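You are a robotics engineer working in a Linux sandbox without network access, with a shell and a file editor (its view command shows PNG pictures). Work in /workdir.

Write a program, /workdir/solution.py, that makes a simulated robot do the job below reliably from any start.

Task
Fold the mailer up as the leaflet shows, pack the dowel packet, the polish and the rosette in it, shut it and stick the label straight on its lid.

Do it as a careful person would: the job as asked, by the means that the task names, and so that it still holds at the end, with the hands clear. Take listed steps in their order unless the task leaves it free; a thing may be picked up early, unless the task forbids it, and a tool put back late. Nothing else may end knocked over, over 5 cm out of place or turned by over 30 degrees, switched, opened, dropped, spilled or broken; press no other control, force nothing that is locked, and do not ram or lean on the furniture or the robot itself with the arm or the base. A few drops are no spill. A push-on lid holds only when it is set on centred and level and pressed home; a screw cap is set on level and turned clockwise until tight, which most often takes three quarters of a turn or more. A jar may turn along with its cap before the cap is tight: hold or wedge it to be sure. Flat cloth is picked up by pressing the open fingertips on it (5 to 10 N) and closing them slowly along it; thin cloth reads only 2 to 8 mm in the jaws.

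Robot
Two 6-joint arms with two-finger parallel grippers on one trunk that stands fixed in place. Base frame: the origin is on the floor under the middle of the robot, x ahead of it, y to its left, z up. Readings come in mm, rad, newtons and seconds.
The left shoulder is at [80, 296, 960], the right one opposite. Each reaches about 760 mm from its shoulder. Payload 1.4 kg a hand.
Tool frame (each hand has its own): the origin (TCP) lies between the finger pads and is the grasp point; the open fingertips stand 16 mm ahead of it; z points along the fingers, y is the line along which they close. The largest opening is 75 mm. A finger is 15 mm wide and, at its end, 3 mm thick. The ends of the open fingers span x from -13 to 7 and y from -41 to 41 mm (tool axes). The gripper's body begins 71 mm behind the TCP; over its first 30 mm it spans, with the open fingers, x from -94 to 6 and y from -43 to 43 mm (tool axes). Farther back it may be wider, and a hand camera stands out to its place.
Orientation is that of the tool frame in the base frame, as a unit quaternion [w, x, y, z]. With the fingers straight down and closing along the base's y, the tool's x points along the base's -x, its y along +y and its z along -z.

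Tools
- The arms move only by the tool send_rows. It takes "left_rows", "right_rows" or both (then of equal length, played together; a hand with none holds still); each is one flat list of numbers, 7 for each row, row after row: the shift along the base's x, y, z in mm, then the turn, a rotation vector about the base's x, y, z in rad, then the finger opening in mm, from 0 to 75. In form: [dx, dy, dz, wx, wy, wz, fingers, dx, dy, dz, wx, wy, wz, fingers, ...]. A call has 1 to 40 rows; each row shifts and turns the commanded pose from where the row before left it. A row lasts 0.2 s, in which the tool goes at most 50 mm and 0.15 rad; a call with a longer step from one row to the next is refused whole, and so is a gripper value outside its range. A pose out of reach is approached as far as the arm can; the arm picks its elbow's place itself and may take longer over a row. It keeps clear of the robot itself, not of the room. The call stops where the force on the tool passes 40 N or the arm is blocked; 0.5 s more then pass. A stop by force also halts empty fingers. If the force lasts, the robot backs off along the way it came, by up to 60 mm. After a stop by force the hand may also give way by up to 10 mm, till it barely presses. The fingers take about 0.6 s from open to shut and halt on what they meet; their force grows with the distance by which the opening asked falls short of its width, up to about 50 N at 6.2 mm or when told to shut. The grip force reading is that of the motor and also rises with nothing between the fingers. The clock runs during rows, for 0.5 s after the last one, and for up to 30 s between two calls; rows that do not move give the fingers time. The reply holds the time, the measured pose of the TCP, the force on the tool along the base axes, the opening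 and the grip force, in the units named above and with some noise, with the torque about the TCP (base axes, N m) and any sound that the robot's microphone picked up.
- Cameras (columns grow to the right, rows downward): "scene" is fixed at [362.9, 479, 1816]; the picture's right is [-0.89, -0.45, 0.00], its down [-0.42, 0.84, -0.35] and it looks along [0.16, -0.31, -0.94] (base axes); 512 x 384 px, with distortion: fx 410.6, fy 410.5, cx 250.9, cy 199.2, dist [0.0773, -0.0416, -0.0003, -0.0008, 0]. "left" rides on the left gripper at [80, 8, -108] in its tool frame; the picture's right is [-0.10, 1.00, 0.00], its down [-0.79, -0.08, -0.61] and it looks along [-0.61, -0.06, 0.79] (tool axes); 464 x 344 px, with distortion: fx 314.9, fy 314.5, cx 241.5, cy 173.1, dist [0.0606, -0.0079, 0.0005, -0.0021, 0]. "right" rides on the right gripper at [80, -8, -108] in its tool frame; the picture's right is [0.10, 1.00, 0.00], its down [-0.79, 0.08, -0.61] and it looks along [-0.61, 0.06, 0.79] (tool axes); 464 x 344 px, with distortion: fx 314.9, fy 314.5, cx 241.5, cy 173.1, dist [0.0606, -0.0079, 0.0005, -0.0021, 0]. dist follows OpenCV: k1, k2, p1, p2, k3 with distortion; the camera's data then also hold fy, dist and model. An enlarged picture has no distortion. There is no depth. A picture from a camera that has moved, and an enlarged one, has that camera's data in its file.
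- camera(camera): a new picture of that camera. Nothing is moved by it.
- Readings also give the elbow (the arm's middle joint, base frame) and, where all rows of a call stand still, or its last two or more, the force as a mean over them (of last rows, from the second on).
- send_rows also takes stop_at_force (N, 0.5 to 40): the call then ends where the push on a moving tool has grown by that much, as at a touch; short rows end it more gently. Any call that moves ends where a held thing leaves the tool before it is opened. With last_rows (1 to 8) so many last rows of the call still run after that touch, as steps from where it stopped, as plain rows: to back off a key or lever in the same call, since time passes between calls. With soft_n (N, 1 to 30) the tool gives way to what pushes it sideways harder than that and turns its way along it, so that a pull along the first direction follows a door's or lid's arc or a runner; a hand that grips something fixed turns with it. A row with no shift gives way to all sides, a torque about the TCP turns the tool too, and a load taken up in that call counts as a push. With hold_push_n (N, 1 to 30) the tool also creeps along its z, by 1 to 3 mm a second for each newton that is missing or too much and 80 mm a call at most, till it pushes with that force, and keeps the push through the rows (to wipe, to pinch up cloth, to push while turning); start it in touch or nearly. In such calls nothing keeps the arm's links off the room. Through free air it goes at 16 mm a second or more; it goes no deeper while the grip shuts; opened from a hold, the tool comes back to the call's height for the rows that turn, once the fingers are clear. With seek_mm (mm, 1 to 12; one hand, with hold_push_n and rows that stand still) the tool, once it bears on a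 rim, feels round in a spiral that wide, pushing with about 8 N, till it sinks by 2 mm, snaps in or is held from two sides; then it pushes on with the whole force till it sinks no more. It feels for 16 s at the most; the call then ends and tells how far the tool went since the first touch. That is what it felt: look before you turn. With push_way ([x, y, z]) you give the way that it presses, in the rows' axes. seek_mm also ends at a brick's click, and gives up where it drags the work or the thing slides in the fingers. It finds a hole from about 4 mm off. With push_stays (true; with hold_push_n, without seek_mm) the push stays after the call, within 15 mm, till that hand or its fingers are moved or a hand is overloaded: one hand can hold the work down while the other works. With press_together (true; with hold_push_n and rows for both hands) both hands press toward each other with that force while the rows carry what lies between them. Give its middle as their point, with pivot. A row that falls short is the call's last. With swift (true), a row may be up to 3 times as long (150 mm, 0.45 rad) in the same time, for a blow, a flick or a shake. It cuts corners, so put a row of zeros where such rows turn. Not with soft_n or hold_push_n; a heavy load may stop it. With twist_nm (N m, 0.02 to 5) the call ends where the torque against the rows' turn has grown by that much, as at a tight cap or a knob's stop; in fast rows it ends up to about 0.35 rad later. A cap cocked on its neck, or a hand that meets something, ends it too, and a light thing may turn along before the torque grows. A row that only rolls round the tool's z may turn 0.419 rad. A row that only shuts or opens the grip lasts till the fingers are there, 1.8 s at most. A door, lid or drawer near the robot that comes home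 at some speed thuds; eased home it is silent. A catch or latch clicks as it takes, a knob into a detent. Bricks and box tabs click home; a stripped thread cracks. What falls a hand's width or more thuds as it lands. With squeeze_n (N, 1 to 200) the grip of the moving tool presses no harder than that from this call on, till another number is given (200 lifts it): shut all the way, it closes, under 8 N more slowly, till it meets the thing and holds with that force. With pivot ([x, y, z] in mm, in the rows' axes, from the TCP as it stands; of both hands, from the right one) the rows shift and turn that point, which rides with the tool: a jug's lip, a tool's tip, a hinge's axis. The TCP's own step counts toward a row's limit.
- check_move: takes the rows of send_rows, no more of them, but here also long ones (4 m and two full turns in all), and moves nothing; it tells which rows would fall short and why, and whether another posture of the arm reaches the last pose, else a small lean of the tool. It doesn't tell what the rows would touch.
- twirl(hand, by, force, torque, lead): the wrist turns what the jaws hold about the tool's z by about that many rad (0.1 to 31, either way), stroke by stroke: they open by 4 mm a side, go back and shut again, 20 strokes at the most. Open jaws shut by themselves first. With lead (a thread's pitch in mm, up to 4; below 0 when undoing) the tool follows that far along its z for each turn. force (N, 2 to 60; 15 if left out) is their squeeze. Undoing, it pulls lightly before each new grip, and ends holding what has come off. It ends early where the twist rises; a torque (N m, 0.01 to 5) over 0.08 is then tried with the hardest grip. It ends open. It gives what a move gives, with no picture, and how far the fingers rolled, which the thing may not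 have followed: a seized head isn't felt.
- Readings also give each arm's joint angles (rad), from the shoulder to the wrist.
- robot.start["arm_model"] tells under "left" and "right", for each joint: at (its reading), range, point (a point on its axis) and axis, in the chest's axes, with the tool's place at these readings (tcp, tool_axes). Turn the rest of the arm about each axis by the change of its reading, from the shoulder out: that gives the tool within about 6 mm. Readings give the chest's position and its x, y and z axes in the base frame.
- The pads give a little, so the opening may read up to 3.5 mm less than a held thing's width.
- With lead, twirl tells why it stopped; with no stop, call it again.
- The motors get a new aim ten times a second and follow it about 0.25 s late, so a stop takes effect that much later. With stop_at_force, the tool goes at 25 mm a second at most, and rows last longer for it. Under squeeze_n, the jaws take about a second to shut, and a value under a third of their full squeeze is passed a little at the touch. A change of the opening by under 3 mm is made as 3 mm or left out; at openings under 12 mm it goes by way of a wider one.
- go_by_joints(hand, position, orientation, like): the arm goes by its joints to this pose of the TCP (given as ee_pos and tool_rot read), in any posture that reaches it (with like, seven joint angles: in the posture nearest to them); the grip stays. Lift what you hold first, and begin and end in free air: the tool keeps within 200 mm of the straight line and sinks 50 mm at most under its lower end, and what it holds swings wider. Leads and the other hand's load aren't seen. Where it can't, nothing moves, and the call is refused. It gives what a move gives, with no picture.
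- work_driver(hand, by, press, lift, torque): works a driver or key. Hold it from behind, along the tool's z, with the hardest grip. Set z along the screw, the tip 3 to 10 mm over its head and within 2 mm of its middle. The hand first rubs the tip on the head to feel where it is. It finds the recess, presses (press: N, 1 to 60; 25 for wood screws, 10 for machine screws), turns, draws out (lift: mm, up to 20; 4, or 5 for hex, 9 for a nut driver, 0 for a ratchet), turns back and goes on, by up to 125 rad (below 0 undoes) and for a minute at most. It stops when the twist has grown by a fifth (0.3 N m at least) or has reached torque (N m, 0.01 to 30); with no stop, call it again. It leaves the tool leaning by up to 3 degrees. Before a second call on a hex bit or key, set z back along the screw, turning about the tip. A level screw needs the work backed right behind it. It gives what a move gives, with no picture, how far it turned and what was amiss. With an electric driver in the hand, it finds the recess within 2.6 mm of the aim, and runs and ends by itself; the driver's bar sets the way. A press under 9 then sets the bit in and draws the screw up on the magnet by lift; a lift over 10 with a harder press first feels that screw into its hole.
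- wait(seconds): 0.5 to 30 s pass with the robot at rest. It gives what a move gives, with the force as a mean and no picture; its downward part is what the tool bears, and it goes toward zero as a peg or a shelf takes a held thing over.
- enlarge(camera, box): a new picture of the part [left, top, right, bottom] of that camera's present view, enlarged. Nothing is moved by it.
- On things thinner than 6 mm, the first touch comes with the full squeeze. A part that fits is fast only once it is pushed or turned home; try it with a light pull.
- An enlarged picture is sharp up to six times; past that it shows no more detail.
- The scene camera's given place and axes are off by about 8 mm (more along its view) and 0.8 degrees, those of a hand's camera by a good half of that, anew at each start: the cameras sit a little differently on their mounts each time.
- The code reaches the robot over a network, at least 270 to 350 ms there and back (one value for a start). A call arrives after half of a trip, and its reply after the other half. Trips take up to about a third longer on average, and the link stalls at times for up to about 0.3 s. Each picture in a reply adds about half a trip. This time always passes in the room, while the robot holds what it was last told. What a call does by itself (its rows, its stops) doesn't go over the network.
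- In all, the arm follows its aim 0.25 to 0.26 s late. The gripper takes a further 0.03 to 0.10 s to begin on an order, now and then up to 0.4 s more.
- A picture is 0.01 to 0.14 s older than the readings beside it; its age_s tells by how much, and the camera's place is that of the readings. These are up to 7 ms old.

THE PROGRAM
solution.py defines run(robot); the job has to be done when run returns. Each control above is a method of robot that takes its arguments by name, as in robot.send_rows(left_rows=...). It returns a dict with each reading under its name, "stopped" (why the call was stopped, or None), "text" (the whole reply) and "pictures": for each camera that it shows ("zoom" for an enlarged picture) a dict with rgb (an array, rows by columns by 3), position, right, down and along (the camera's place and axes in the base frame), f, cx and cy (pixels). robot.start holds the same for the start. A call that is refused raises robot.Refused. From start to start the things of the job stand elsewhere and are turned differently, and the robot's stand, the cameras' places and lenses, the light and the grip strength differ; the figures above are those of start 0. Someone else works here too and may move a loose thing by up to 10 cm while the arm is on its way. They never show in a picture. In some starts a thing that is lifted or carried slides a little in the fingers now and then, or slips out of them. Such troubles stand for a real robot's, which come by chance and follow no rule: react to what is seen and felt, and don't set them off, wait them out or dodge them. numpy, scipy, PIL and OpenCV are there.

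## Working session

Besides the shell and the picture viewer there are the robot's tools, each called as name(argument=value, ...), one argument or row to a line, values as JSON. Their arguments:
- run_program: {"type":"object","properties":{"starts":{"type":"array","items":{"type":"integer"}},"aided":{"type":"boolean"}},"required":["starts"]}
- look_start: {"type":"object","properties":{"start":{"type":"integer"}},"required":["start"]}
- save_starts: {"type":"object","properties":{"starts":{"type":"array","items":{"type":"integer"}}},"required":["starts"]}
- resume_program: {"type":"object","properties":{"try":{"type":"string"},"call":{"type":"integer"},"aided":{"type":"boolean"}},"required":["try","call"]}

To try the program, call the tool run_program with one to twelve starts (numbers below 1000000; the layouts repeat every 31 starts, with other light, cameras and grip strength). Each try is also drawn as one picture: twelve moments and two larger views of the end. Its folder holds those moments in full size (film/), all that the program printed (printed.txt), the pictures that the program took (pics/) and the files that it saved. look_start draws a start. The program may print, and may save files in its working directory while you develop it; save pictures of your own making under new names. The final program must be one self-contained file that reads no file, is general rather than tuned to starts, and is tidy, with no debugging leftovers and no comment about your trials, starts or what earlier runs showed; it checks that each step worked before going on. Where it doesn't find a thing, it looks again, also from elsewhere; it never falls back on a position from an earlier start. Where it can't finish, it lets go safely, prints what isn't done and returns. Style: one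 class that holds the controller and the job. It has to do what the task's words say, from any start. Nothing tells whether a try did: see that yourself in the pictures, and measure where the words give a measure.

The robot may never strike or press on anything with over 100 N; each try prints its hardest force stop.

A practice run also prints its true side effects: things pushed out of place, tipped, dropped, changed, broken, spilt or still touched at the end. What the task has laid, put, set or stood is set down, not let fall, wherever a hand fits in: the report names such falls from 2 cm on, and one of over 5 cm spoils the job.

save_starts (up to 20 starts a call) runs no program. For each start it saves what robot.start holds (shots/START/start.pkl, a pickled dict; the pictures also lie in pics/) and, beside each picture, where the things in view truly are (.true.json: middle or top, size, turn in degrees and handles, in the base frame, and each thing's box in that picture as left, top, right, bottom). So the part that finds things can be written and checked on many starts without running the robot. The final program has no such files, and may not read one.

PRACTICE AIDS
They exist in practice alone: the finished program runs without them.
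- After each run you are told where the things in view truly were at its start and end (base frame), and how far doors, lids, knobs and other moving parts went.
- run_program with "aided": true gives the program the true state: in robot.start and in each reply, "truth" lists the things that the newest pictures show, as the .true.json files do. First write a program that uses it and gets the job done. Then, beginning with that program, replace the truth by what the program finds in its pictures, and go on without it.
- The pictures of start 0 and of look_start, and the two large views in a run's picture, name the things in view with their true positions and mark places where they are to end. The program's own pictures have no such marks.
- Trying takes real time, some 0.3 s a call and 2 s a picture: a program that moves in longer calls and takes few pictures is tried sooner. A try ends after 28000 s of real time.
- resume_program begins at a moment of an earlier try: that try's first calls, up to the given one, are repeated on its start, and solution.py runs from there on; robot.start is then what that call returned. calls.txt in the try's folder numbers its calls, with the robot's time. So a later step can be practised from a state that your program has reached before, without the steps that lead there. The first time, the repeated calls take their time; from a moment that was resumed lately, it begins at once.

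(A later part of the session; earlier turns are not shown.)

```bash
cd /workdir/dev; cat wrap.py; cat l.sh; cat ed.py
```

```text
import pickle,json,sys,os,time,traceback,glob,subprocess
from job import *
del run
def fmt(x):
    if isinstance(x,(np.ndarray,float,np.floating)): return np.round(x,1).tolist()
    return x
LOC={'mailer':(0,0),'mailer back wall':(0,78.2),'mailer front wall':(0,-77.8),'mailer lid':(0,154.4)}
for s_,n_ in((1,'right'),(-1,'left')):
    for k_,v_ in{'back ear':(112,76.7),'front ear':(112.2,-76.6),'inner wall':(178.8,0),'outer wall':(120,0),'wall top':(149.8,0),'lid wing':(101,155.4)}.items():LOC[f'mailer {n_} {k_}']=(s_*v_[0],v_[1])
def truepose(T):
    T=[t for t in T if t['name'] in LOC and t['centre'][2]<743]
    a=np.array([complex(*LOC[t['name']]) for t in T]);b=np.array([complex(*t['centre'][:2]) for t in T])
    z=((b-b.mean())*np.conj(a-a.mean())).sum();z/=abs(z);o=b.mean()-z*a.mean();return vec(o.real,o.imag,np.degrees(np.angle(z)))
STD={'time','chest position','chest axes'}|{h+'_'+k for h in SIDES for k in('ee_pos','tool_rot','wrist_force','moment','gripper_width','grip_force','joint angles','elbow')}
def short(n): return ''.join(w[0] for w in n.split())
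def pname(t): return t['name'][7:].replace('lid wing','wing').replace('lid tuck','tuck').replace('tuck flap','tuck')
def upgrade(s):
    for k,v in dict(away=['right','left'],corrected={h:0*Z for h in SIDES},best=dict(s.angles),tries=Counter(),clicks=0,packed={},carried={}).items(): s.__dict__.setdefault(k,v)
class Dev(MailerJob):
    def __init__(s,robot,resume=None):
        f=open('log.txt','w')
        if resume:
            s.__dict__.update(pickle.load(open(glob.glob(f'/workdir/runs/{resume[0]}*/st_{resume[1]}.pkl')[0],'rb')));s.robot=robot
            if s.feeder is None: s.feeder=np.zeros((0,3))
            s.map_room();upgrade(s)
            if 'friction' not in s.__dict__: s.friction={h:FRICTION.copy() for h in SIDES};s.doubt={h:np.diag(DOUBT**2) for h in SIDES}
        else:
            s.n=0;s.truth={};s.fresh=[];super().__init__(robot);s.upd(robot.start)
        s.f=f;s.keep=True
    def upd(s,r):
        if r.get('truth'): s.fresh=[t['name'] for t in r['truth']]
        for t in r.get('truth') or []: s.truth[t['name']]=t
    def say(s,*a): print(f'[{s.n}]',*map(fmt,a),file=s.f,flush=True)
    note=say
    def mark(s,name=''):
        pickle.dump({k:v for k,v in s.__dict__.items() if k not in('robot','f','room')},open(f'st_{s.n}.pkl','wb'));s.say('MARK',name,'t',s.now['time'])
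    def call(s,name,**k):
        if s.now['time']>getattr(s,'cap',1e9): raise TimeoutError('cap')
        before={h:s.joints(h) for h in SIDES};r=super().call(name,**k);s.n+=1;s.upd(r)
        if name=='send_rows' and getattr(s,'verbose',0):
            for h in SIDES:
                if h+'_rows' in k:
                    D=lambda a:' '.join(f'{v:5.2f}' for v in np.degrees(a));q=s.joints(h);M,o=box_frame(s.place)
                    s.say(h[0],len(k[h+'_rows'])//7,'dq',D(q-before[h]),'| lag',D(s.command[h]-q),'| e',D(s.aim[h]-s.links(h)),'| w',D(s.friction[h]),(s.pose(h)[0]-s.goal(h)[0])@M)
        if r.get('stopped'): s.say('STOPPED',r['stopped'])
        for l in r['text'].split('\n'):
            if name=='send_rows' and l.split(':')[0] not in STD and 'joints allow' not in l and 'mean force' not in l and 'stops so far' not in l and 'stopped in' not in l: s.say('TEXT',l[:300])
        return r
    def force(s,h): return np.array(s.now[h+"_wrist_force"],float)
    def look(s,hand=None,box=None):
        pic=super().look(hand,box)
        if s.keep:
            name=f"p{s.n:04d}{(hand or 's')[0]}"
            cv2.imwrite(name+'.png',pic['rgb'][:,:,::-1])
            d={k:v for k,v in pic.items() if k not in('rgb','warmth','light','hidden')}
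            d.update(hidden=cv2.imencode('.png',pic['hidden'])[1],truth={n:s.truth[n] for n in s.fresh},place=s.place,angles=dict(s.angles),poses={h:(*s.pose(h),s.width(h),s.links(h)) for h in SIDES})
            pickle.dump(d,open(name+'.pic','wb'))
        return pic
    def tang(s):
        return ' '.join(short(pname(t))+'='+str(int(t['now'])) for t in s.truth.values() if t.get('now') and t['name'] in s.fresh)
    def take_truth(s):
        for t in s.truth.values():
            if 'now' in t and pname(t) in s.angles and t['name'] in s.fresh: s.angles[pname(t)]=float(t['now'])
    def st(s,h,tag=''):
        p,R=s.pose(h);g,G=s.goal(h);M,o=box_frame(s.place)
        s.say(tag,h[0],'tipM',(p-o)@M,'err',(p-g)@M,'rerr',np.degrees(np.linalg.norm(log(R@G.T))),'F',s.force(h)@M,'g',s.width(h))
    def tq(s,h,tag=''):
        q=s.joints(h);p,R,pts,ax=s.forward(h,q);J=np.vstack([cross(ax,p-pts).T/1000,ax.T]);t=-J.T@np.r_[s.force(h),s.now[h+'_moment']];lag=s.command[h]-q
        s.say(tag,h[0],'lag',np.degrees(lag),'tq',np.round(t,2).tolist(),'K',(t/lag).round().tolist(),'F',s.force(h))
    def W(s,p,R=None,g=None,F=None):
        M,o=box_frame(s.place)
        return (None if p is None else o+M@vec(*p),None if R is None else M@R,g,None if F is None else M@vec(*F))
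    def snap(s,name='',p=(0,0,20),w=420):
        pic=s.zoom(s.W(p)[0],w);t=s.truth.get('mailer inside');s.say(name,s.tang(),'| in',t and (t.get('top'),t['yaw']));return pic
    def closeup(s,h):
        if getattr(s,'peeking',1): s.look(h,(170,110,310,215))
    def where(s,e): return [f.name for f in traceback.extract_tb(e.__traceback__)][1:]
    def go_on(s,first,last=99,cap=1e9,most=9):
        s.cap=s.now['time']+cap;s.most=most
        try:
            for name,step in list(s.steps().items())[first:last]:
                s.persist(step);s.mark('STEP '+name)
            s.park(*SIDES)
        except Exception: s.say(traceback.format_exc())
    def begin(s,name):
        super().begin(name)
        if name in getattr(s,'stop_before',()): raise TimeoutError('stop before '+name)
        if s.tries[name]>getattr(s,'most',9): raise TimeoutError('tries '+name)
        s.watching=name in getattr(s,'watched',())
    def watch(s):
        if getattr(s,'watching',0): s.peek('')
    def peek(s,tag='peek'):
        if getattr(s,'peeking',1): s.snap(tag,w=520,p=(0,30,30))
    def check(s,*outcomes):
        t=time.process_time();s.inspect(*outcomes);s.say('seen',s.place,' '.join(f'{short(n)}={a:.0f}' for n,a in s.angles.items() if abs(a)>.5),'| true',s.tang(),s.tplace(),round(time.process_time()-t,1))
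    def tplace(s):
        t=s.truth.get('mailer inside');m=s.truth.get('mailer');return t and (t.get('top') or t.get('centre'),t['yaw']),m and (m['centre'],m['yaw'])
def loadpic(f):
    d=pickle.load(open(f[:-4]+'.pic','rb'));d['rgb']=cv2.imread(f[:-4]+'.png')[:,:,::-1].copy();d['hidden']=cv2.imdecode(d['hidden'],0)
    rgb=cv2.GaussianBlur(d['rgb'].astype(np.float32),(0,0),.7);d['warmth']=1.25*rgb[...,0]-rgb[...,2];d['light']=100*np.log(rgb.mean(2)+20)
    return d
def loadstate(run,n):
    s=Dev.__new__(Dev);s.__dict__.update(pickle.load(open(glob.glob(f'/workdir/runs/{run}*/st_{n}.pkl')[0],'rb')));s.f=sys.stdout;upgrade(s);s.map_room();return s

#!/bin/sh
# usage: l.sh RUN FROM TO
for f in /workdir/runs/$1*; do
awk -F'[][]' -v a=${2:-0} -v b=${3:-99999} '$2>=a && $2<=b || $2==""' $f/log.txt | sed 's/[rl][bf]e=[0-9]* //g; s/fw=\(89\|90\) //g; s/[lr][wi][tw]=[0-9]* //g; s/[lr]ow=\(89\|90\) //g; s/rerr //; s/, /,/g' | cut -c1-${4:-200}
done
import re
def sub(f,a,b,n=1):
    p='/workdir/dev/src/'+f if not f.startswith('/') else f;s=open(p).read()
    assert s.count(a)>=1,('missing',f,a[:60])
    assert n==0 or s.count(a)==n,('count',s.count(a),a[:60])
    open(p,'w').write(s.replace(a,b))
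def fn(f,name,new):
    """replace a whole method/function (with decorators) by new text"""
    p='/workdir/dev/src/'+f;s=open(p).read()
    m=re.search(r'^( *)(@staticmethod\n *)?def '+name+r'\(',s,re.M);assert m,name
    ind=m.group(1);rest=s[m.end():]
    e=re.search(r'\n+(?='+(ind+r'(def |@|# -)' if ind else r'\S')+')',rest)
    end=m.end()+(e.start() if e else len(rest.rstrip('\n')))
    if not new.strip(): s=s[:m.start()].rstrip('\n')+s[end:]
    else: s=s[:m.start()]+new.strip('\n')+s[end:]
    open(p,'w').write(s)
def add(f,new):
    p='/workdir/dev/src/'+f;s=open(p).read() if __import__('os').path.exists(p) else ''
    open(p,'w').write(s.rstrip('\n')+('\n\n' if s else '\n')+new.strip('\n')+'\n')
```

```bash
cd /workdir/dev; ./l.sh 084 1087 1165 190
```

```text
[1087] fold put the tuck in 3.7
[1087] plan left (3.0,(-3,30),0,-1) 3.7
[1090] refine left [0.6,-1.6,0.1] 109.9 140
[1092] [9,48] op 35.1 extra [0. 0. 0.] lower [0. 0. 0.] l tipM [-0.5,25.5,173.2] err [-0.5,-0.1,1.0] 0.4 F [-0.3,-1.7,-1.1] g 34.7
[1094]  bw=89 rw=93 lw=88 l=7 t=49 | in ([407.0,106.0,743.0],-101.0)
[1095] [16,60] op 40.5 extra [ 0.1  0.  -0.3] lower [0. 0. 0.] l tipM [-1.9,8.8,155.2] err [-1.9,-0.8,-5.1] 1.2 F [-0.7,2.0,1.6] g 40.9
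[1097]  bw=90 rw=93 lw=88 l=15 t=63 | in ([407.0,106.0,743.0],-101.0)
[1098] [38,43] op 34.6 extra [ 0.2 -0.   0.9] lower [0. 0. 0.] l tipM [-0.5,-22.6,140.8] err [-0.5,4.6,0.5] 1.0 F [1.8,2.6,1.5] g 34.7
[1100]  bw=91 rw=93 lw=88 l=25 t=66 | in ([399.0,107.0,743.0],-101.0)
[1101] [36,86] op 47.0 extra [ 0.3 -0.4  0.9] lower [0. 0. 0.] l tipM [0.1,-22.1,118.2] err [0.1,-7.8,2.3] 1.6 F [-0.6,-2.2,2.7] g 46.8
[1103]  bw=91 rw=93 lw=88 l=31 t=88 | in ([399.0,107.0,743.0],-101.0)
[1104] [44,104] op 55.4 extra [ 0.4  0.4 -0.1] lower [0. 0. 0.] l tipM [-0.7,-18.2,98.8] err [-0.7,-8.7,3.2] 2.1 F [-0.0,-0.3,4.5] g 55.2
[1106]  bw=91 rw=93 lw=88 l=36 t=106 | in ([399.0,107.0,743.0],-101.0)
[1107] [52,110] op 52.3 extra [ 0.7  1.3 -1.4] lower [0. 0. 0.] l tipM [1.3,-12.6,85.1] err [1.3,0.6,-0.6] 0.2 F [0.0,1.4,3.2] g 51.5
[1109]  bw=91 rw=93 lw=88 l=45 t=116 | in ([399.0,107.0,743.0],-101.0)
[1110] [52,110] op 54.5 extra [ 0.4  1.2 -1. ] lower [0. 0. 0.] l tipM [2.4,-12.7,83.8] err [2.4,0.6,-1.9] 0.2 F [0.5,-1.4,4.6] g 54.6
[1112]  bw=91 rw=93 lw=88 l=45 t=113 | in ([399.0,107.0,743.0],-101.0)
[1113] [60,110] op 56.5 extra [-0.1  0.9 -0.2] lower [0. 0. 0.] l tipM [1.3,-16.1,77.3] err [1.3,0.9,1.0] 0.1 F [0.4,1.4,2.8] g 55.2
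[1115]  bw=91 rw=93 lw=88 l=51 t=112 | in ([399.0,107.0,743.0],-101.0)
[1116] [66,110] op 56.4 extra [-0.2  0.9 -0.3] lower [0. 0. 0.] l tipM [1.2,-17.8,69.2] err [1.2,1.3,1.5] 0.2 F [2.1,1.0,1.5] g 55.2
[1118]  bw=91 rw=93 lw=88 l=58 t=112 | in ([399.0,107.0,743.0],-101.0)
[1119] [72,109] op 57.4 extra [-0.3  0.9 -0.6] lower [0. 0. 0.] l tipM [1.1,-17.9,61.9] err [1.1,2.1,1.8] 0.2 F [0.3,-0.5,4.0] g 55.8
[1121]  bw=91 rw=93 lw=88 l=65 t=109 | in ([399.0,107.0,743.0],-101.0)
[1122] [72,109] op 56.2 extra [-0.4  0.8 -0.8] lower [0. 0. 0.] l tipM [0.2,-18.1,60.9] err [0.2,1.9,0.8] 0.4 F [1.2,-2.2,7.8] g 55.8
[1124]  bw=91 rw=93 lw=88 l=65 t=109 | in ([399.0,107.0,743.0],-101.0)
[1125] [72,109] op 56.2 extra [-0.5  0.5 -0.6] lower [0. 0. 0.] l tipM [0.2,-18.0,60.9] err [0.2,2.0,0.8] 0.4 F [-0.4,-2.4,8.6] g 55.8
[1127]  bw=91 rw=93 lw=88 l=65 t=110 | in ([399.0,107.0,743.0],-101.0)
[1128] [78,100] op 52.0 extra [-0.5  0.2 -0.4] lower [0. 0. 0.] l tipM [0.8,-19.2,65.0] err [0.8,11.3,4.7] 2.3 F [1.0,0.1,3.5] g 50.8
[1130]  bw=91 rw=93 lw=88 l=65 t=111 | in ([399.0,107.0,743.0],-101.0)
[1131] [78,100] op 52.0 extra [-0.6 -0.8 -0.1] lower [0. 0. 0.] l tipM [-3.5,-31.3,57.1] err [-3.5,-0.9,-3.2] 1.2 F [-0.3,1.1,3.1] g 50.5
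[1133]  bw=91 rw=93 lw=88 l=78 t=99 | in ([399.0,107.0,743.0],-101.0)
[1134] [84,95] op 54.0 extra [-0.3 -1.2  0.8] lower [0. 0. 0.] l tipM [-5.2,-40.3,57.8] err [-5.2,1.3,-1.5] 1.4 F [-1.1,-0.9,2.2] g 53.6
[1136]  bw=91 rw=93 lw=88 l=80 t=97 | in ([399.0,107.0,743.0],-101.0)
[1137] [92,90] op 58.0 extra [ 0.3 -1.4  1.1] lower [0. 0. 0.] l tipM [-2.6,-46.4,54.7] err [-2.6,1.9,-0.1] 0.9 F [-0.8,0.0,4.1] g 56.7
[1139]  bw=91 rw=93 lw=88 l=88 t=91 | in ([399.0,107.0,743.0],-101.0)
[1140] [92,90] op 58.0 extra [ 0.7 -1.6  1.1] lower [0. 0. 0.] l tipM [-1.6,-51.8,53.4] err [-1.6,-3.5,-1.3] 0.8 F [-0.4,0.5,3.2] g 56.7
[1142]  bw=91 rw=93 lw=88 l=91 t=88 | in ([399.0,107.0,743.0],-101.0)
[1143] [92,90] op 58.0 extra [ 0.9 -1.4  1.2] lower [0. 0. 0.] l tipM [-0.7,-55.3,51.3] err [-0.7,-6.9,-3.4] 1.6 F [-2.5,0.0,6.3] g 56.7
[1145]  bw=91 rw=93 lw=88 l=91 t=88 | in ([399.0,107.0,743.0],-101.0)
[1146] pressed l tipM [-0.4,-54.0,51.0] err [-0.4,-5.7,-3.7] 1.4 F [-0.9,-0.7,7.5] g 56.4
[1147] peek bw=91 rw=93 lw=88 l=91 t=88 | in ([399.0,107.0,743.0],-101.0)
[1148] eased l tipM [0.8,-54.4,55.1] err [1.2,-0.3,-2.0] 0.5 F [-1.3,-0.2,-1.4] g 56.4
[1149] peek bw=91 rw=93 lw=88 l=91 t=88 | in ([399.0,107.0,743.0],-101.0)
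[1151] peek bw=91 rw=93 lw=88 l=91 t=88 | in ([399.0,107.0,743.0],-101.0)
[1154] peek bw=91 rw=93 lw=88 l=91 t=88 | in ([399.0,107.0,743.0],-101.0)
[1155] MARK done t 3231.1
[1158] match 1 64.6 178.1 ['tuck']
[1160] match 2 66.7 372.0 []
[1160] seen [389.6,105.7,-101.4] bw=90 l=95 t=97 lw=86 rw=93 | true rw=93 lw=88 l=91 t=88 (([399.0,107.0,743.0],-101.0),([389.0,108.0,741.0],-101.0)) 4.7
[1160] MARK put the tuck in t 3243.1
[1160] MARK STEP shut the mailer t 3243.1
```

```bash
cd /workdir/dev; ./l.sh 085 1087 1136 190
```

```text
[1087] fold put the tuck in 4.5
[1087] plan left (7.2,0,0,-1) 4.5
[1090] refine left [1.0,-1.9,0.3] 109.7 140
[1092] [9,48] plan [0. 0. 0.] extra [0. 0. 0.] l tipM [0.1,25.4,172.5] err [0.1,-0.0,0.0] 0.2 F [1.1,2.0,1.1] g 32.5
[1093]  bw=89 rw=93 lw=88 l=7 t=50 | in ([407.0,106.0,743.0],-101.0)
[1094] [20,62] plan [-0.  -0.  -0.9] extra [-0.  0.  0.] l tipM [-1.3,5.2,153.2] err [-1.3,0.2,-1.8] 0.7 F [-0.1,1.9,1.3] g 40.9
[1095]  bw=90 rw=93 lw=88 l=17 t=64 | in ([407.0,106.0,743.0],-101.0)
[1096] [35,51] plan [-0.  -0.  -1.6] extra [ 0.1 -0.1  0.4] l tipM [-1.5,-18.4,139.9] err [-1.5,0.6,-1.0] 0.7 F [-0.7,2.6,2.0] g 40.6
[1097]  bw=91 rw=93 lw=88 l=26 t=69 | in ([407.0,106.0,746.0],-101.0)
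[1098] [36,83] plan [-0.  -0.  -1.8] extra [ 0.2 -0.2  0.7] l tipM [-0.5,-14.4,123.1] err [-0.5,-1.6,2.8] 0.4 F [0.5,0.2,2.9] g 49.6
[1099]  bw=91 rw=93 lw=88 l=33 t=81 | in ([407.0,106.0,743.0],-101.0)
[1100] [36,83] plan [-0.  -0.  -1.8] extra [ 0.5  0.1 -0.2] l tipM [1.5,-15.8,120.7] err [1.5,-3.0,0.3] 0.7 F [-0.9,0.0,3.6] g 49.6
[1101]  bw=91 rw=93 lw=88 l=34 t=82 | in ([407.0,106.0,743.0],-101.0)
[1102] [46,108] plan [-0. -0. -2.] extra [ 0.3  0.4 -0.4] l tipM [-2.0,-18.5,97.7] err [-2.0,-10.0,3.4] 2.2 F [0.4,-2.1,5.5] g 53.0
[1103]  bw=91 rw=93 lw=88 l=44 t=93 | in ([410.0,106.0,743.0],-101.0)
[1104] [46,108] plan [-0. -0. -2.] extra [ 0.8  1.6 -2.1] l tipM [1.6,-11.1,94.7] err [1.6,-2.6,0.4] 0.7 F [-0.3,-3.1,6.1] g 53.0
[1105]  bw=91 rw=93 lw=88 l=46 t=93 | in ([419.0,103.0,743.0],-101.0)
[1106] wedged [4.1,-2.5,-0.4] 48.2 95.2 95.6 pad 33.4 83.5 130
[1107] [46,108] plan [-0. -0. -2.] extra [ 0.6  1.8 -2.2] l tipM [0.6,2.5,94.5] err [0.6,6.8,-1.2] 1.3 F [0.3,-3.8,2.5] g 49.0
[1108]  bw=91 rw=93 lw=88 l=46 t=100 | in ([432.0,99.0,743.0],-101.0)
[1109] [46,108] plan [-0. -0. -2.] extra [ 0.4  1.1 -1.5] l tipM [2.0,3.6,93.5] err [2.0,7.9,-2.2] 1.5 F [-0.5,0.3,5.2] g 46.8
[1110]  bw=91 rw=93 lw=88 l=47 t=98 | in ([432.0,99.0,743.0],-101.0)
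[1111] wedged [4.6,-3.0,-0.2] 38.2 123.7 115.9 pad 43.2 47.4 127
[1112] [54,108] plan [-0.  -0.  -2.2] extra [-0.   0.2 -0.3] l tipM [0.6,-9.3,85.7] err [0.6,4.6,1.4] 0.6 F [-1.0,2.3,3.0] g 46.8
[1113]  bw=91 rw=93 lw=88 l=55 t=95 | in ([425.0,101.0,743.0],-101.0)
[1114] [54,108] plan [-0.  -0.  -2.2] extra [-0.1 -0.2 -0.3] l tipM [-0.2,-14.0,81.7] err [-0.2,-0.1,-2.6] 0.7 F [0.6,0.4,2.7] g 46.5
[1115]  bw=91 rw=93 lw=88 l=59 t=88 | in ([425.0,102.0,743.0],-101.0)
[1116] wedged [8.8,-4.8,-0.4] 61.2 92.8 91.4 pad 26.3 89.7 131
[1117] [54,108] plan [-0.  -0.  -2.2] extra [-0.2 -0.4  0.5] l tipM [-1.9,-15.4,86.7] err [-1.9,-6.7,-2.0] 1.7 F [0.6,-2.1,2.0] g 41.9
[1118]  bw=91 rw=93 lw=88 l=60 t=77 | in ([427.0,103.0,743.0],-101.0)
[1119] [54,108] plan [-0.  -0.  -2.2] extra [0.  0.2 0.4] l tipM [-1.7,-16.6,85.6] err [-1.7,-7.9,-3.1] 1.9 F [0.1,-0.3,2.4] g 41.9
[1120]  bw=91 rw=93 lw=88 l=60 t=77 | in ([427.0,103.0,743.0],-101.0)
[1121] wedged [10.3,-6.2,-0.7] 61.2 85.2 81.7 pad 24.0 85.5 129
[1122] [54,108] plan [-0.  -0.  -2.2] extra [0.2 0.8 0.6] l tipM [-0.5,0.2,92.3] err [-0.5,3.6,-0.8] 0.7 F [0.5,-2.7,2.1] g 36.0
[1123]  bw=91 rw=93 lw=88 l=59 t=70 | in ([445.0,98.0,743.0],-101.0)
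[1124] [54,108] plan [-0.  -0.  -2.2] extra [0.1 0.3 1.2] l tipM [1.0,0.3,91.7] err [1.0,3.8,-1.4] 0.6 F [0.9,0.3,2.7] g 36.0
[1125]  bw=91 rw=93 lw=88 l=59 t=70 | in ([445.0,98.0,743.0],-101.0)
[1126] wedged [12.1,-5.5,-0.3] 45.9 118.8 98.3 pad 36.9 46.9 124
[1127] [70,108] plan [-0.  -0.  -2.2] extra [-0.1 -0.2  2. ] l tipM [-0.2,-12.6,72.3] err [-0.2,1.4,0.3] 0.4 F [-0.1,1.0,0.6] g 36.0
[1128]  bw=91 rw=93 lw=88 l=72 t=58 | in ([445.0,98.0,743.0],-101.0)
[1129] wedged [24.0,-12.7,-0.1] 72.5 74.4 68.0 pad 27.1 71.8 129
[1132] MARK done t 3210.8
[1133] match 1 65.7 180.1 ['tuck']
[1135] match 2 73.4 314.0 []
[1135] seen [425.4,99.0,-100.9] bw=90 l=37 t=51 lw=88 rw=94 | true rw=93 lw=88 l=34 t=52 (([429.0,101.0,743.0],-100.0),([425.0,102.0,741.0],-100.0)) 6.3
[1135] MARK put the tuck in t 3220.3
[1135] fold put the tuck in 12.9
[1135] plan left (4.05,-3,0,1) 12.9
  File "/workdir/dev/wrap.py",line 82,in go_on
    s.persist(step);s.mark('STEP '+name)
    ~~~~~~~~~^^^^^^
  File "/workdir/dev/job.py",line 2551,in persist
    if not step():
           ~~~~^^
  File "/workdir/dev/job.py",line 2425,in shut_once
    return self.fold_once(self.next_flaps)
           ~~~~~~~~~~~~~~^^^^^^^^^^^^^^^^^
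  File "/workdir/dev/job.py",line 2407,in fold_once
    self.begin(name)
    ~~~~~~~~~~^^^^^^
  File "/workdir/dev/wrap.py",line 88,in begin
                                          ^^^^^^^^^^^^^^^^^^^^^^^^^^^^^^^^^
TimeoutError: tries put the tuck in
```

```bash
cd /workdir/dev; cat src/20_arm.py
```

```text
class MailerJob:
    """The controller of both arms, and the job."""

    def __init__(self, robot):
        self.robot = robot
        self.now = robot.start
        self.lens = robot.start["pictures"]
        self.rng = np.random.default_rng(0)
        self.chain, self.mount, self.fix, self.apex = {}, {}, {}, {}
        self.aim, self.command, self.friction, self.doubt, self.way, self.grip = {}, {}, {}, {}, {}, {}
        self.scene_fix, self.corrected = np.zeros(6), {hand: 0 * Z for hand in SIDES}
        self.sightings, self.away = [], list(SIDES)
        self.place, self.angles = None, dict.fromkeys(NAMES[1:], 0.0)
        self.best, self.tries, self.clicks = dict(self.angles), Counter(), 0
        self.edge, self.end, self.clutter, self.things = 0.0, -1000.0, np.zeros((0, 3)), {}
        self.label, self.feeder, self.packed, self.carried = None, np.zeros((0, 3)), {}, {}
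        self.map_room()
        for hand in SIDES:
            self.chain[hand] = self.read_chain(robot.start["arm_model"][hand])
            self.fix[hand] = np.zeros(len(ARM_ERRORS))
            self.chain[hand]["zero"] += self.chain[hand]["at"] - self.solve(hand, *self.true_pose(
                hand, self.chain[hand]["at"])[:2])[0]
            self.fix[hand] = ARM_USUAL.copy()
            self.aim[hand], self.command[hand] = self.joints(hand), self.joints(hand)
            self.friction[hand], self.doubt[hand], self.way[hand] = FRICTION.copy(), np.diag(DOUBT ** 2), np.zeros(6)
            self.grip[hand] = 75.0
            p, R = self.forward(hand, self.aim[hand])[:2]
            self.mount[hand] = R.T @ (self.lens[hand]["position"] - p), R.T @ camera_axes(self.lens[hand])

    # ---------------------------------------------------------------- kinematics

    def read_chain(self, model):
        lift = vec(*self.now["chest position"]).round(-1)
        axes, points = unit(np.array(model["axis"], float)[JOINTS]), np.array(model["point"])[JOINTS] + lift
        u, _, vt = np.linalg.svd(np.array(model["tool_axes"], float).T)
        tcp, wrist = np.array(model["tcp"]) + lift, points[4] + axes[4] * dot(points[5] - points[4], axes[4])
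        foot = vec(*points[0, :2], points[1, 2])
        return dict(at=np.array(model["at"])[JOINTS], range=np.array(model["range"])[JOINTS], point=points, axis=axes,
                    tcp=tcp, R=u @ vt, foot=foot, hand=(tcp - wrist) @ u @ vt + TIP, zero=np.zeros(6),
                    sign=np.where([1, 0, 0, 0, 1, 1], -np.sign(axes[0, 2]), 1),
                    bones=np.linalg.norm(np.diff([foot, *points[1:4], wrist], axis=0), axis=1))

    def forward(self, hand, q):
        """TCP pose by the motors' model, with the joints' points and axes."""
        c = self.chain[hand]
        R, t, points, axes = np.eye(3), np.zeros(3), [], []
        for point, axis, angle in zip(c["point"], c["axis"], q - c["at"]):
            points.append(R @ point + t)
            axes.append(R @ axis)
            R = R @ exp(axis * angle)
            t = points[-1] - R @ point
        return R @ c["tcp"] + t, R @ c["R"], np.array(points), np.array(axes)

    def true_pose(self, hand, q, fix=None):
        """Fingertip pose with the calibration applied, and its Jacobian."""
        fix = self.fix[hand] if fix is None else fix
        p, R, points, axes = self.forward(hand, q + fix[:6])
        sag = fix[18:21] * levers(p, R, points, axes) / 100
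        move = sag @ cross(axes[1:4], p - points[1:4]) + fix[21:25] @ unit(np.diff(points[:5], axis=0))
        tilt = exp(fix[9:12])
        R = tilt @ exp(sag @ axes[1:4]) @ R
        tip = tilt @ (p + move - MIDDLE) + MIDDLE + fix[6:9] + R @ TIP
        return tip, R, np.vstack([cross(axes, p + R @ TIP - points).T, axes.T])

    def solve(self, hand, tips, Rs):
        """Rough joint angles for many poses at once, and how far they keep from the joints' limits."""
        c, fix = self.chain[hand], self.fix[hand]
        tilt, (offset, upper, fore, knuckle) = exp(fix[9:12]), c["bones"] + fix[21:25]
        Rs = tilt.T @ Rs
        w = (tips - MIDDLE - fix[6:9]) @ tilt + MIDDLE - Rs @ c["hand"] - c["foot"]
        out = unit(w * [1, 1, 0])
        side, z = cross(Z, out), Rs[..., 2]
        pitch = np.arctan2(dot(z, out), z[..., 2]) % (2 * np.pi)
        r, h = dot(w, out) - offset - knuckle * np.sin(pitch), w[..., 2] - knuckle * np.cos(pitch)
        bend = np.arccos(np.clip((r * r + h * h - upper ** 2 - fore ** 2) / (2 * upper * fore), -1, 1))
        lean = np.arctan2(r, h) - np.arctan2(fore * np.sin(bend), upper + fore * np.cos(bend))
        q = np.stack([-np.arctan2(out[..., 1], out[..., 0]), lean, bend, pitch - lean - bend,
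                      np.arcsin(np.clip(dot(z, side), -1, 1)),
                      np.arctan2(-dot(Rs[..., 0], side), dot(Rs[..., 1], side))], -1)
        q = q * c["sign"] + c["zero"] - fix[:6]
        low, high = c["range"].T
        return q, np.minimum(np.minimum(q - low, high - q).min(-1), bend - 0.3)

    def balls(self, hand, q, opening):
        """Centres of the balls that cover an arm, for many joint angles at once."""
        c, fix = self.chain[hand], self.fix[hand]
        a = np.moveaxis((q + fix[:6] - c["zero"]) * c["sign"], -1, 0)[..., None]
        out = X * np.cos(a[0]) - Y * np.sin(a[0])
        side = cross(Z, out)
        bones = c["bones"] + fix[21:25]
        points = [c["foot"] + bones[0] * out]
        for length, pitch in zip(bones[1:], np.cumsum(a[1:4], 0)):
            along = out * np.sin(pitch) + Z * np.cos(pitch)
            points.append(points[-1] + length * along)
        z, y = along * np.cos(a[4]) + side * np.sin(a[4]), side * np.cos(a[4]) - along * np.sin(a[4])
        y = y * np.cos(a[5]) + cross(y, z) * np.sin(a[5])
        local = HAND[:, :3] + c["hand"] + np.multiply.outer(opening, HAND[:, 3])[..., None] * Y / 2
        links = [points[i] + u * (points[i + 1] - points[i]) + off * cross(along, side) for i, u, off, _ in ARM]
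        centres = np.concatenate([points[3][..., None, :] + local @ np.stack([cross(y, z), y, z], -2),
                                  np.stack(links, -2)], -2)
        return (centres - MIDDLE) @ exp(fix[9:12]).T + MIDDLE + fix[6:9]

    def inverse(self, hand, tip, R, q=None):
        """Joint angles for a true fingertip pose."""
        weight = vec(1, 1, 1, 120, 120, 120)
        low, high = self.chain[hand]["range"].T + [[0.03], [-0.03]]
        low[2] += 0.25
        q = np.clip(self.solve(hand, tip, R)[0] if q is None else q, low, high)
        for _ in range(30):
            p1, R1, J = self.true_pose(hand, q)
            e = np.r_[tip - p1, log(R @ R1.T)] * weight
            if np.linalg.norm(e) < 0.05:
                break
            J = J * weight[:, None]
            step = np.linalg.solve(J.T @ J + 10 * np.eye(6), J.T @ e)
            q = np.clip(q + step * min(1.0, 0.4 / np.abs(step).max()), low, high)
        if np.linalg.norm(e) > 5:
            raise Failure(f"the {hand} hand cannot reach {np.round(tip)}")
        return q

    def joints(self, hand):
        """The motors' angles, steadied with the reading of the TCP."""
        q = np.array(self.now[hand + "_joint angles"], float)[JOINTS]
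        p, _, points, axes = self.forward(hand, q)
        J = cross(axes, p - points).T
        return q + J.T @ np.linalg.solve(J @ J.T + 200 ** 2 * np.eye(3), self.now[hand + "_ee_pos"] - p)

    def links(self, hand):
        return self.joints(hand) - PLAY * self.way[hand]

    def pose(self, hand):
        return self.true_pose(hand, self.links(hand))[:2]

    def goal(self, hand):
        return self.true_pose(hand, self.aim[hand])[:2]

    def width(self, hand):
        return self.now[hand + "_gripper_width"]

    # ---------------------------------------------------------------- motion

    def call(self, name, **args):
        try:
            reply = getattr(self.robot, name)(**args)
        except self.robot.Refused as refusal:
            self.aim = {hand: self.links(hand) for hand in SIDES}
            raise Failure(f"the robot refused a call ({refusal})") from None
        if "left_ee_pos" in reply:
            self.now = reply
            self.clicks += "click" in reply["text"]
        return reply

    def play(self, hand, plan, **options):
        """Send a list of (commanded joint angles, opening); tells whether the hand got to its end."""
        for first in range(0, len(plan), 40):
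            commands, openings = zip((self.command[hand], None), *plan[first:first + 40])
            poses = [self.forward(hand, command)[:2] for command in commands]
            rows = [float(value) for (p0, R0), (p1, R1), opening in zip(poses, poses[1:], openings[1:])
                    for value in (*(p1 - p0), *log(R1 @ R0.T), opening)]
            reply = self.call("send_rows", **{hand + "_rows": rows}, **options)
            self.command[hand], self.grip[hand] = commands[-1], openings[-1]
            if reply["stopped"]:
                # A stop makes both arms slack, so one that was pressing has to press again.
                other = OTHER[hand]
                command, aim = self.command[other], self.aim[other]
                self.resync(hand)
                self.resync(other)
                if np.abs(command - aim).max() > 0.07:
                    self.aim[other] = aim
                    self.play(other, [(q, self.grip[other]) for q in np.linspace(self.command[other], command, 10)[1:]])
                return False
            if short := re.search(r"out of reach.*?row (\d+).*?short by ([\d.]+) mm", reply["text"]):
                row = int(short[1])
                share = min(float(short[2]) / (np.linalg.norm(poses[row][0] - poses[row - 1][0]) + 0.1), 1)
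                self.resync(hand)
                self.command[hand] = commands[row] + (commands[row - 1] - commands[row]) * share
                return False
        return True

    def resync(self, hand):
        self.command[hand], self.aim[hand] = self.joints(hand), self.links(hand)
        self.doubt[hand][:6, :6] += np.diag((4 * DOUBT[:6]) ** 2)

    def burden(self, hand, q):
        """How the joints' friction scales with the weight that they bear in a posture."""
        return np.r_[1, (0.05, 0.6, 0.85) + np.abs(levers(*self.forward(hand, q))) / (400, 700, 330), 1, 1]

    def track(self, hand, path):
        """Commands that take the joints along (angles, opening, force), ahead of their friction, and ease out."""
        plan, last, at = [], self.command[hand], self.links(hand)
        lead = np.clip((last - at) / (self.friction[hand] * self.burden(hand, at) + PLAY), -1, 1)
        for q, grip, force in path:
            friction, moves = self.friction[hand] * self.burden(hand, q), np.abs(q - at) > DEADBAND
            self.way[hand] = np.where(moves, np.sign(q - at), self.way[hand])
            lead, at = np.where(moves, self.way[hand], lead), np.where(moves, q, at)
            steps = [at + lead * (friction + PLAY)]
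            if force is not None:
                give = self.true_pose(hand, q)[2][:3].T @ force / STIFFNESS
                ahead = np.where(np.abs(q - self.aim[hand]) > 4e-4, lead, np.tanh(give / 0.005))
                steps = [q + give + ahead * (friction + PLAY)]
            if not plan and np.abs(steps[0] - q + self.aim[hand] - last).max() > 0.01:
                steps.insert(0, steps[0] - q + self.aim[hand])
            for step in steps:
                (p0, R0), (p1, R1) = self.forward(hand, last)[:2], self.forward(hand, step)[:2]
                n = int(max(np.linalg.norm(p1 - p0) / 46, np.linalg.norm(log(R1 @ R0.T)) / 0.135)) + 1
                plan += [(last + (step - last) * (i + 1) / n, grip) for i in range(n)]
                last = step
            self.aim[hand] = q
        before = plan[-2][0] if len(plan) > 1 else self.command[hand]
        return plan[:-1] + [(before + share * (last - before), plan[-1][1]) for share in (0.55, 0.85, 1, 1)]

    def learn_friction(self, hand, before, most=np.inf):
        """After a move through free air, the joints' lags show their friction and where the command truly stands.

        If the hand ends more than so many mm off its goal, it is the command that is in doubt."""
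        if np.linalg.norm(self.pose(hand)[0] - self.goal(hand)[0]) > most:
            self.doubt[hand][:6, :6] += np.diag((10 * DOUBT[:6]) ** 2)
        q, way = self.joints(hand), self.way[hand]
        burden, inverse = way * self.burden(hand, q), np.linalg.inv(self.true_pose(hand, q)[2])
        surplus = self.command[hand] - q - burden * self.friction[hand]
        k = (np.abs(q - before) > 0.002) | (way * surplus > 0)
        H, P = np.c_[inverse, np.diag(burden)][k], self.doubt[hand] + np.diag(DRIFT ** 2)
        noise = inverse[k] * (DOUBT[:6] / 3) ** 2 @ inverse[k].T + 0.0025 ** 2 * np.eye(k.sum())
        gain = P @ H.T @ np.linalg.inv(H @ P @ H.T + noise)
        change = gain @ surplus[k]
        self.command[hand], self.doubt[hand] = self.command[hand] - inverse @ change[:6], P - gain @ H @ P
        self.friction[hand] = np.clip(self.friction[hand] + change[6:], 0.4 * FRICTION, 2 * FRICTION)

    def trace(self, hand, stops, step):
        """Joint path along straight lines through stops of (tip, axes, opening, force); None keeps a value."""
        q, grip, path = self.aim[hand], self.grip[hand], []
        p0, R0 = self.goal(hand)
        for stop in stops:
            p1, R1, opening, force = (*stop, None, None, None)[:4]
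            p1, R1 = p0 if p1 is None else p1, R0 if R1 is None else R1
            start, grip = grip, grip if opening is None else float(opening)
            spin = log(R1 @ R0.T)
            n = int(max(np.linalg.norm(p1 - p0) / step, np.linalg.norm(spin) / min(0.12, step / 100),
                        abs(grip - start) / (2 * step))) + 1
            for u in (np.arange(n) + 1) / n:
                q = self.inverse(hand, p0 + (p1 - p0) * u, exp(spin * u) @ R0, q)
                path.append((q, start + (grip - start) * u, force))
            p0, R0 = p1, R1
        return path

    def move(self, hand, *stops, step=15.0, exact=None, rest=0, **options):
        """Go through some stops; tells whether nothing stopped the hand."""
        before, error, plan = self.joints(hand), self.error(hand), self.track(hand, self.trace(hand, stops, step))
        free = self.play(hand, plan + plan[-1:] * (1 if exact else rest), **options)
        return free and (not exact or self.error(hand) < error + 11 and self.settle(hand, before, exact))

    def error(self, hand):
        (p, R), (goal, axes) = self.pose(hand), self.goal(hand)
        return np.linalg.norm(np.r_[p - goal, 50 * log(R @ axes.T)])

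    def settle(self, hand, before, exact):
        """Correct a move till the tips are within so many mm of their goal; if they are held up, take that back."""
        friction, doubt, shift = self.friction[hand], self.doubt[hand].copy(), 0
        for again in (True, True, True, False):
            command = self.command[hand]
            self.learn_friction(hand, before)
            before, shift = self.joints(hand), shift + command - self.command[hand]
            if self.error(hand) < (exact if again else exact + 3):
                return True
            if not again:
                self.friction[hand], self.doubt[hand], self.command[hand] = friction, doubt, self.command[hand] + shift
            if not self.play(hand, self.track(hand, [(self.aim[hand], self.grip[hand], None)])):
                break
        self.note("NOT SETTLED", hand, self.error(hand))
        return False

    def map_room(self, without=None):
        """Work out how far each place over the table is from all that stands on it, but for the mailer."""
        groups = [thing["points"] for name, thing in self.things.items() if name != without]
        index = np.round((np.concatenate([self.clutter, self.feeder, *groups]) - GRID[0, 0]) / (2 * CELL)).astype(int)
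        free = np.ones((*GRID[::2, ::2].shape[:2], 64), bool)
        free[tuple(index[((index >= 0) & (index < free.shape)).all(1)].T)] = free[-1, -1, -1] = False
        self.room = 2 * CELL * distance_transform_edt(free).astype(np.float32) - 2

    def clearance(self, points):
        """How far points are from the robot's stand and from the things on the table."""
        x, y, z = np.moveaxis(points, -1, 0)
        plate = np.hypot(np.maximum(x - 182, 0), np.maximum(z - 865, 0))
        feet = np.hypot(np.maximum(np.hypot(x - 60, np.abs(y) - 300) - 76, 0), np.maximum(z - 985, 0))
        index = np.moveaxis(points - GRID[0, 0], -1, 0) / (2 * CELL)
        return np.min([plate, feet, map_coordinates(self.room, index, order=1, mode="nearest")], 0)

    def gaps(self, balls, card=None, place=None, other=None, touch=0.0):
        """Each ball's distance from the table, the card, the robot's body, the other things and the other arm."""
        gap = np.hypot(np.maximum(balls[..., 2] - TABLE, 0), np.maximum(self.edge - balls[..., 0], 0))
        if card is not None:
            M, origin = box_frame(place)
            gap = np.minimum(gap, card.query((balls - origin) @ M, distance_upper_bound=100)[0] - CARD / 2)
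        gap += touch
        gap[..., :UPPER_ARM] = np.minimum(gap[..., :UPPER_ARM], self.clearance(balls[..., :UPPER_ARM, :]))
        if other is not None:
            gap = np.minimum(gap, (cdist(balls.reshape(-1, 3), other) - RADII).min(1).reshape(gap.shape))
        return gap - RADII

    def surroundings(self, hand):
        other = self.balls(OTHER[hand], self.links(OTHER[hand]), self.width(OTHER[hand]))
        card = None if self.place is None else cKDTree(card_points(self.angles))
        return card, self.place, other

    def free_route(self, hand, goal, opening, load, wanted):
        """Postures that lead to a goal round whatever is in the way: two trees grow toward each other."""
        start, around = self.aim[hand], self.surroundings(hand)
        low, high = self.chain[hand]["range"].T + [[0.1], [-0.1]]
        low[2] += 0.45

        def spare(q):
            return self.gaps(self.balls(hand, q, opening), *around) - load * (np.arange(len(RADII)) < 2)

        def advance(a, b):
            q = line(a, b, 0.035)
            needs = [np.minimum(gap + 40 * np.abs(q - end).max(1)[:, None], margin) for end, gap in ends]
            blocked = (spare(q) < np.minimum(*needs)).any(1)
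            return np.r_[[a], q][blocked.argmax() * 3 // 4] if blocked.any() else b

        def backed(q, scatter):
            _, R, J = self.true_pose(hand, q)
            shift = self.rng.random(2) @ [Z, -R[:, 2]] + self.rng.normal(0, 0.25, 3)
            return q + scatter * np.clip(np.linalg.solve(J, np.r_[70 * shift, self.rng.normal(0, 0.06, 3)]), -0.6, 0.6)

        ends, trees = [(end, spare(end) - 1.5) for end in (start, goal)], ([[start]], [[goal]])
        for i in range(900):
            margin = np.interp(i, (100, 500), (wanted, 11))
            if i % 4 < 2:
                tree = trees[1 - i % 2]
                target = backed(tree[self.rng.integers(len(tree))][-1], min(i, 1))
            else:
                target = start + (goal - start) * self.rng.random() + self.rng.normal((0, -0.4, 0, 0.25, 0, 0), 0.3)
            target, halves = np.clip(target, low, high), []
            for tree in trees[::1 if i % 2 else -1]:
                route = min(tree, key=lambda route: np.abs(route[-1] - target).sum())
                halves.append(route + [advance(route[-1], target)])
                target = halves[-1][-1]
                if np.abs(target - route[-1]).max() > 0.02:
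                    tree.append(halves[-1])
            if np.array_equal(halves[0][-1], halves[1][-1]):
                route, short = (halves[0] + halves[1][-2::-1])[::1 if i % 2 else -1], [start]
                while len(route) > 1:
                    skip = next((n for n in range(len(route) - 1, 1, -1) if advance(route[0], route[n]) is route[n]), 1)
                    route = route[skip:]
                    short.append(route[0])
                return short
        raise Failure(f"the {hand} arm finds no free way")

    def travel(self, hand, goal, opening=None, load=0.0):
        """Go by the joints through free air; a load reaches that far round the fingertips."""
        opening = self.grip[hand] if opening is None else opening
        for margin in (25, 45, 60):
            route = self.free_route(hand, goal, opening, load, margin)
            self.away = [other for other in self.away if other != hand] + [hand]
            path = [(q, opening, None) for a, b in zip(route, route[1:]) for q in line(a, b, 0.075)]
            plan, before = self.track(hand, path), self.joints(hand)
            empty = self.width(hand) < self.grip[hand] + 3
            if self.play(hand, plan + plan[-1:], **dict(squeeze_n=200) if empty else {}):
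                return self.learn_friction(hand, before, 25)
        raise Failure(f"the {hand} arm met something on its way")

    def go(self, hand, tip, R, opening=None, load=0.0):
        self.travel(hand, self.inverse(hand, tip, R), opening, load)

    def park(self, *hands):
        """Take these hands aside, the one that moved last first."""
        for hand in [hand for hand in self.away[::-1] if hand in hands]:
            out = vec(0.45, -0.9 * SIDES[hand], 0)
            self.go(hand, self.chain[hand]["foot"] + 270 * out, turn(Z, heading(out)) @ DOWN)
            self.away.remove(hand)
            self.fix[hand][6:9] -= self.corrected[hand]
            self.corrected[hand] = 0 * Z
```

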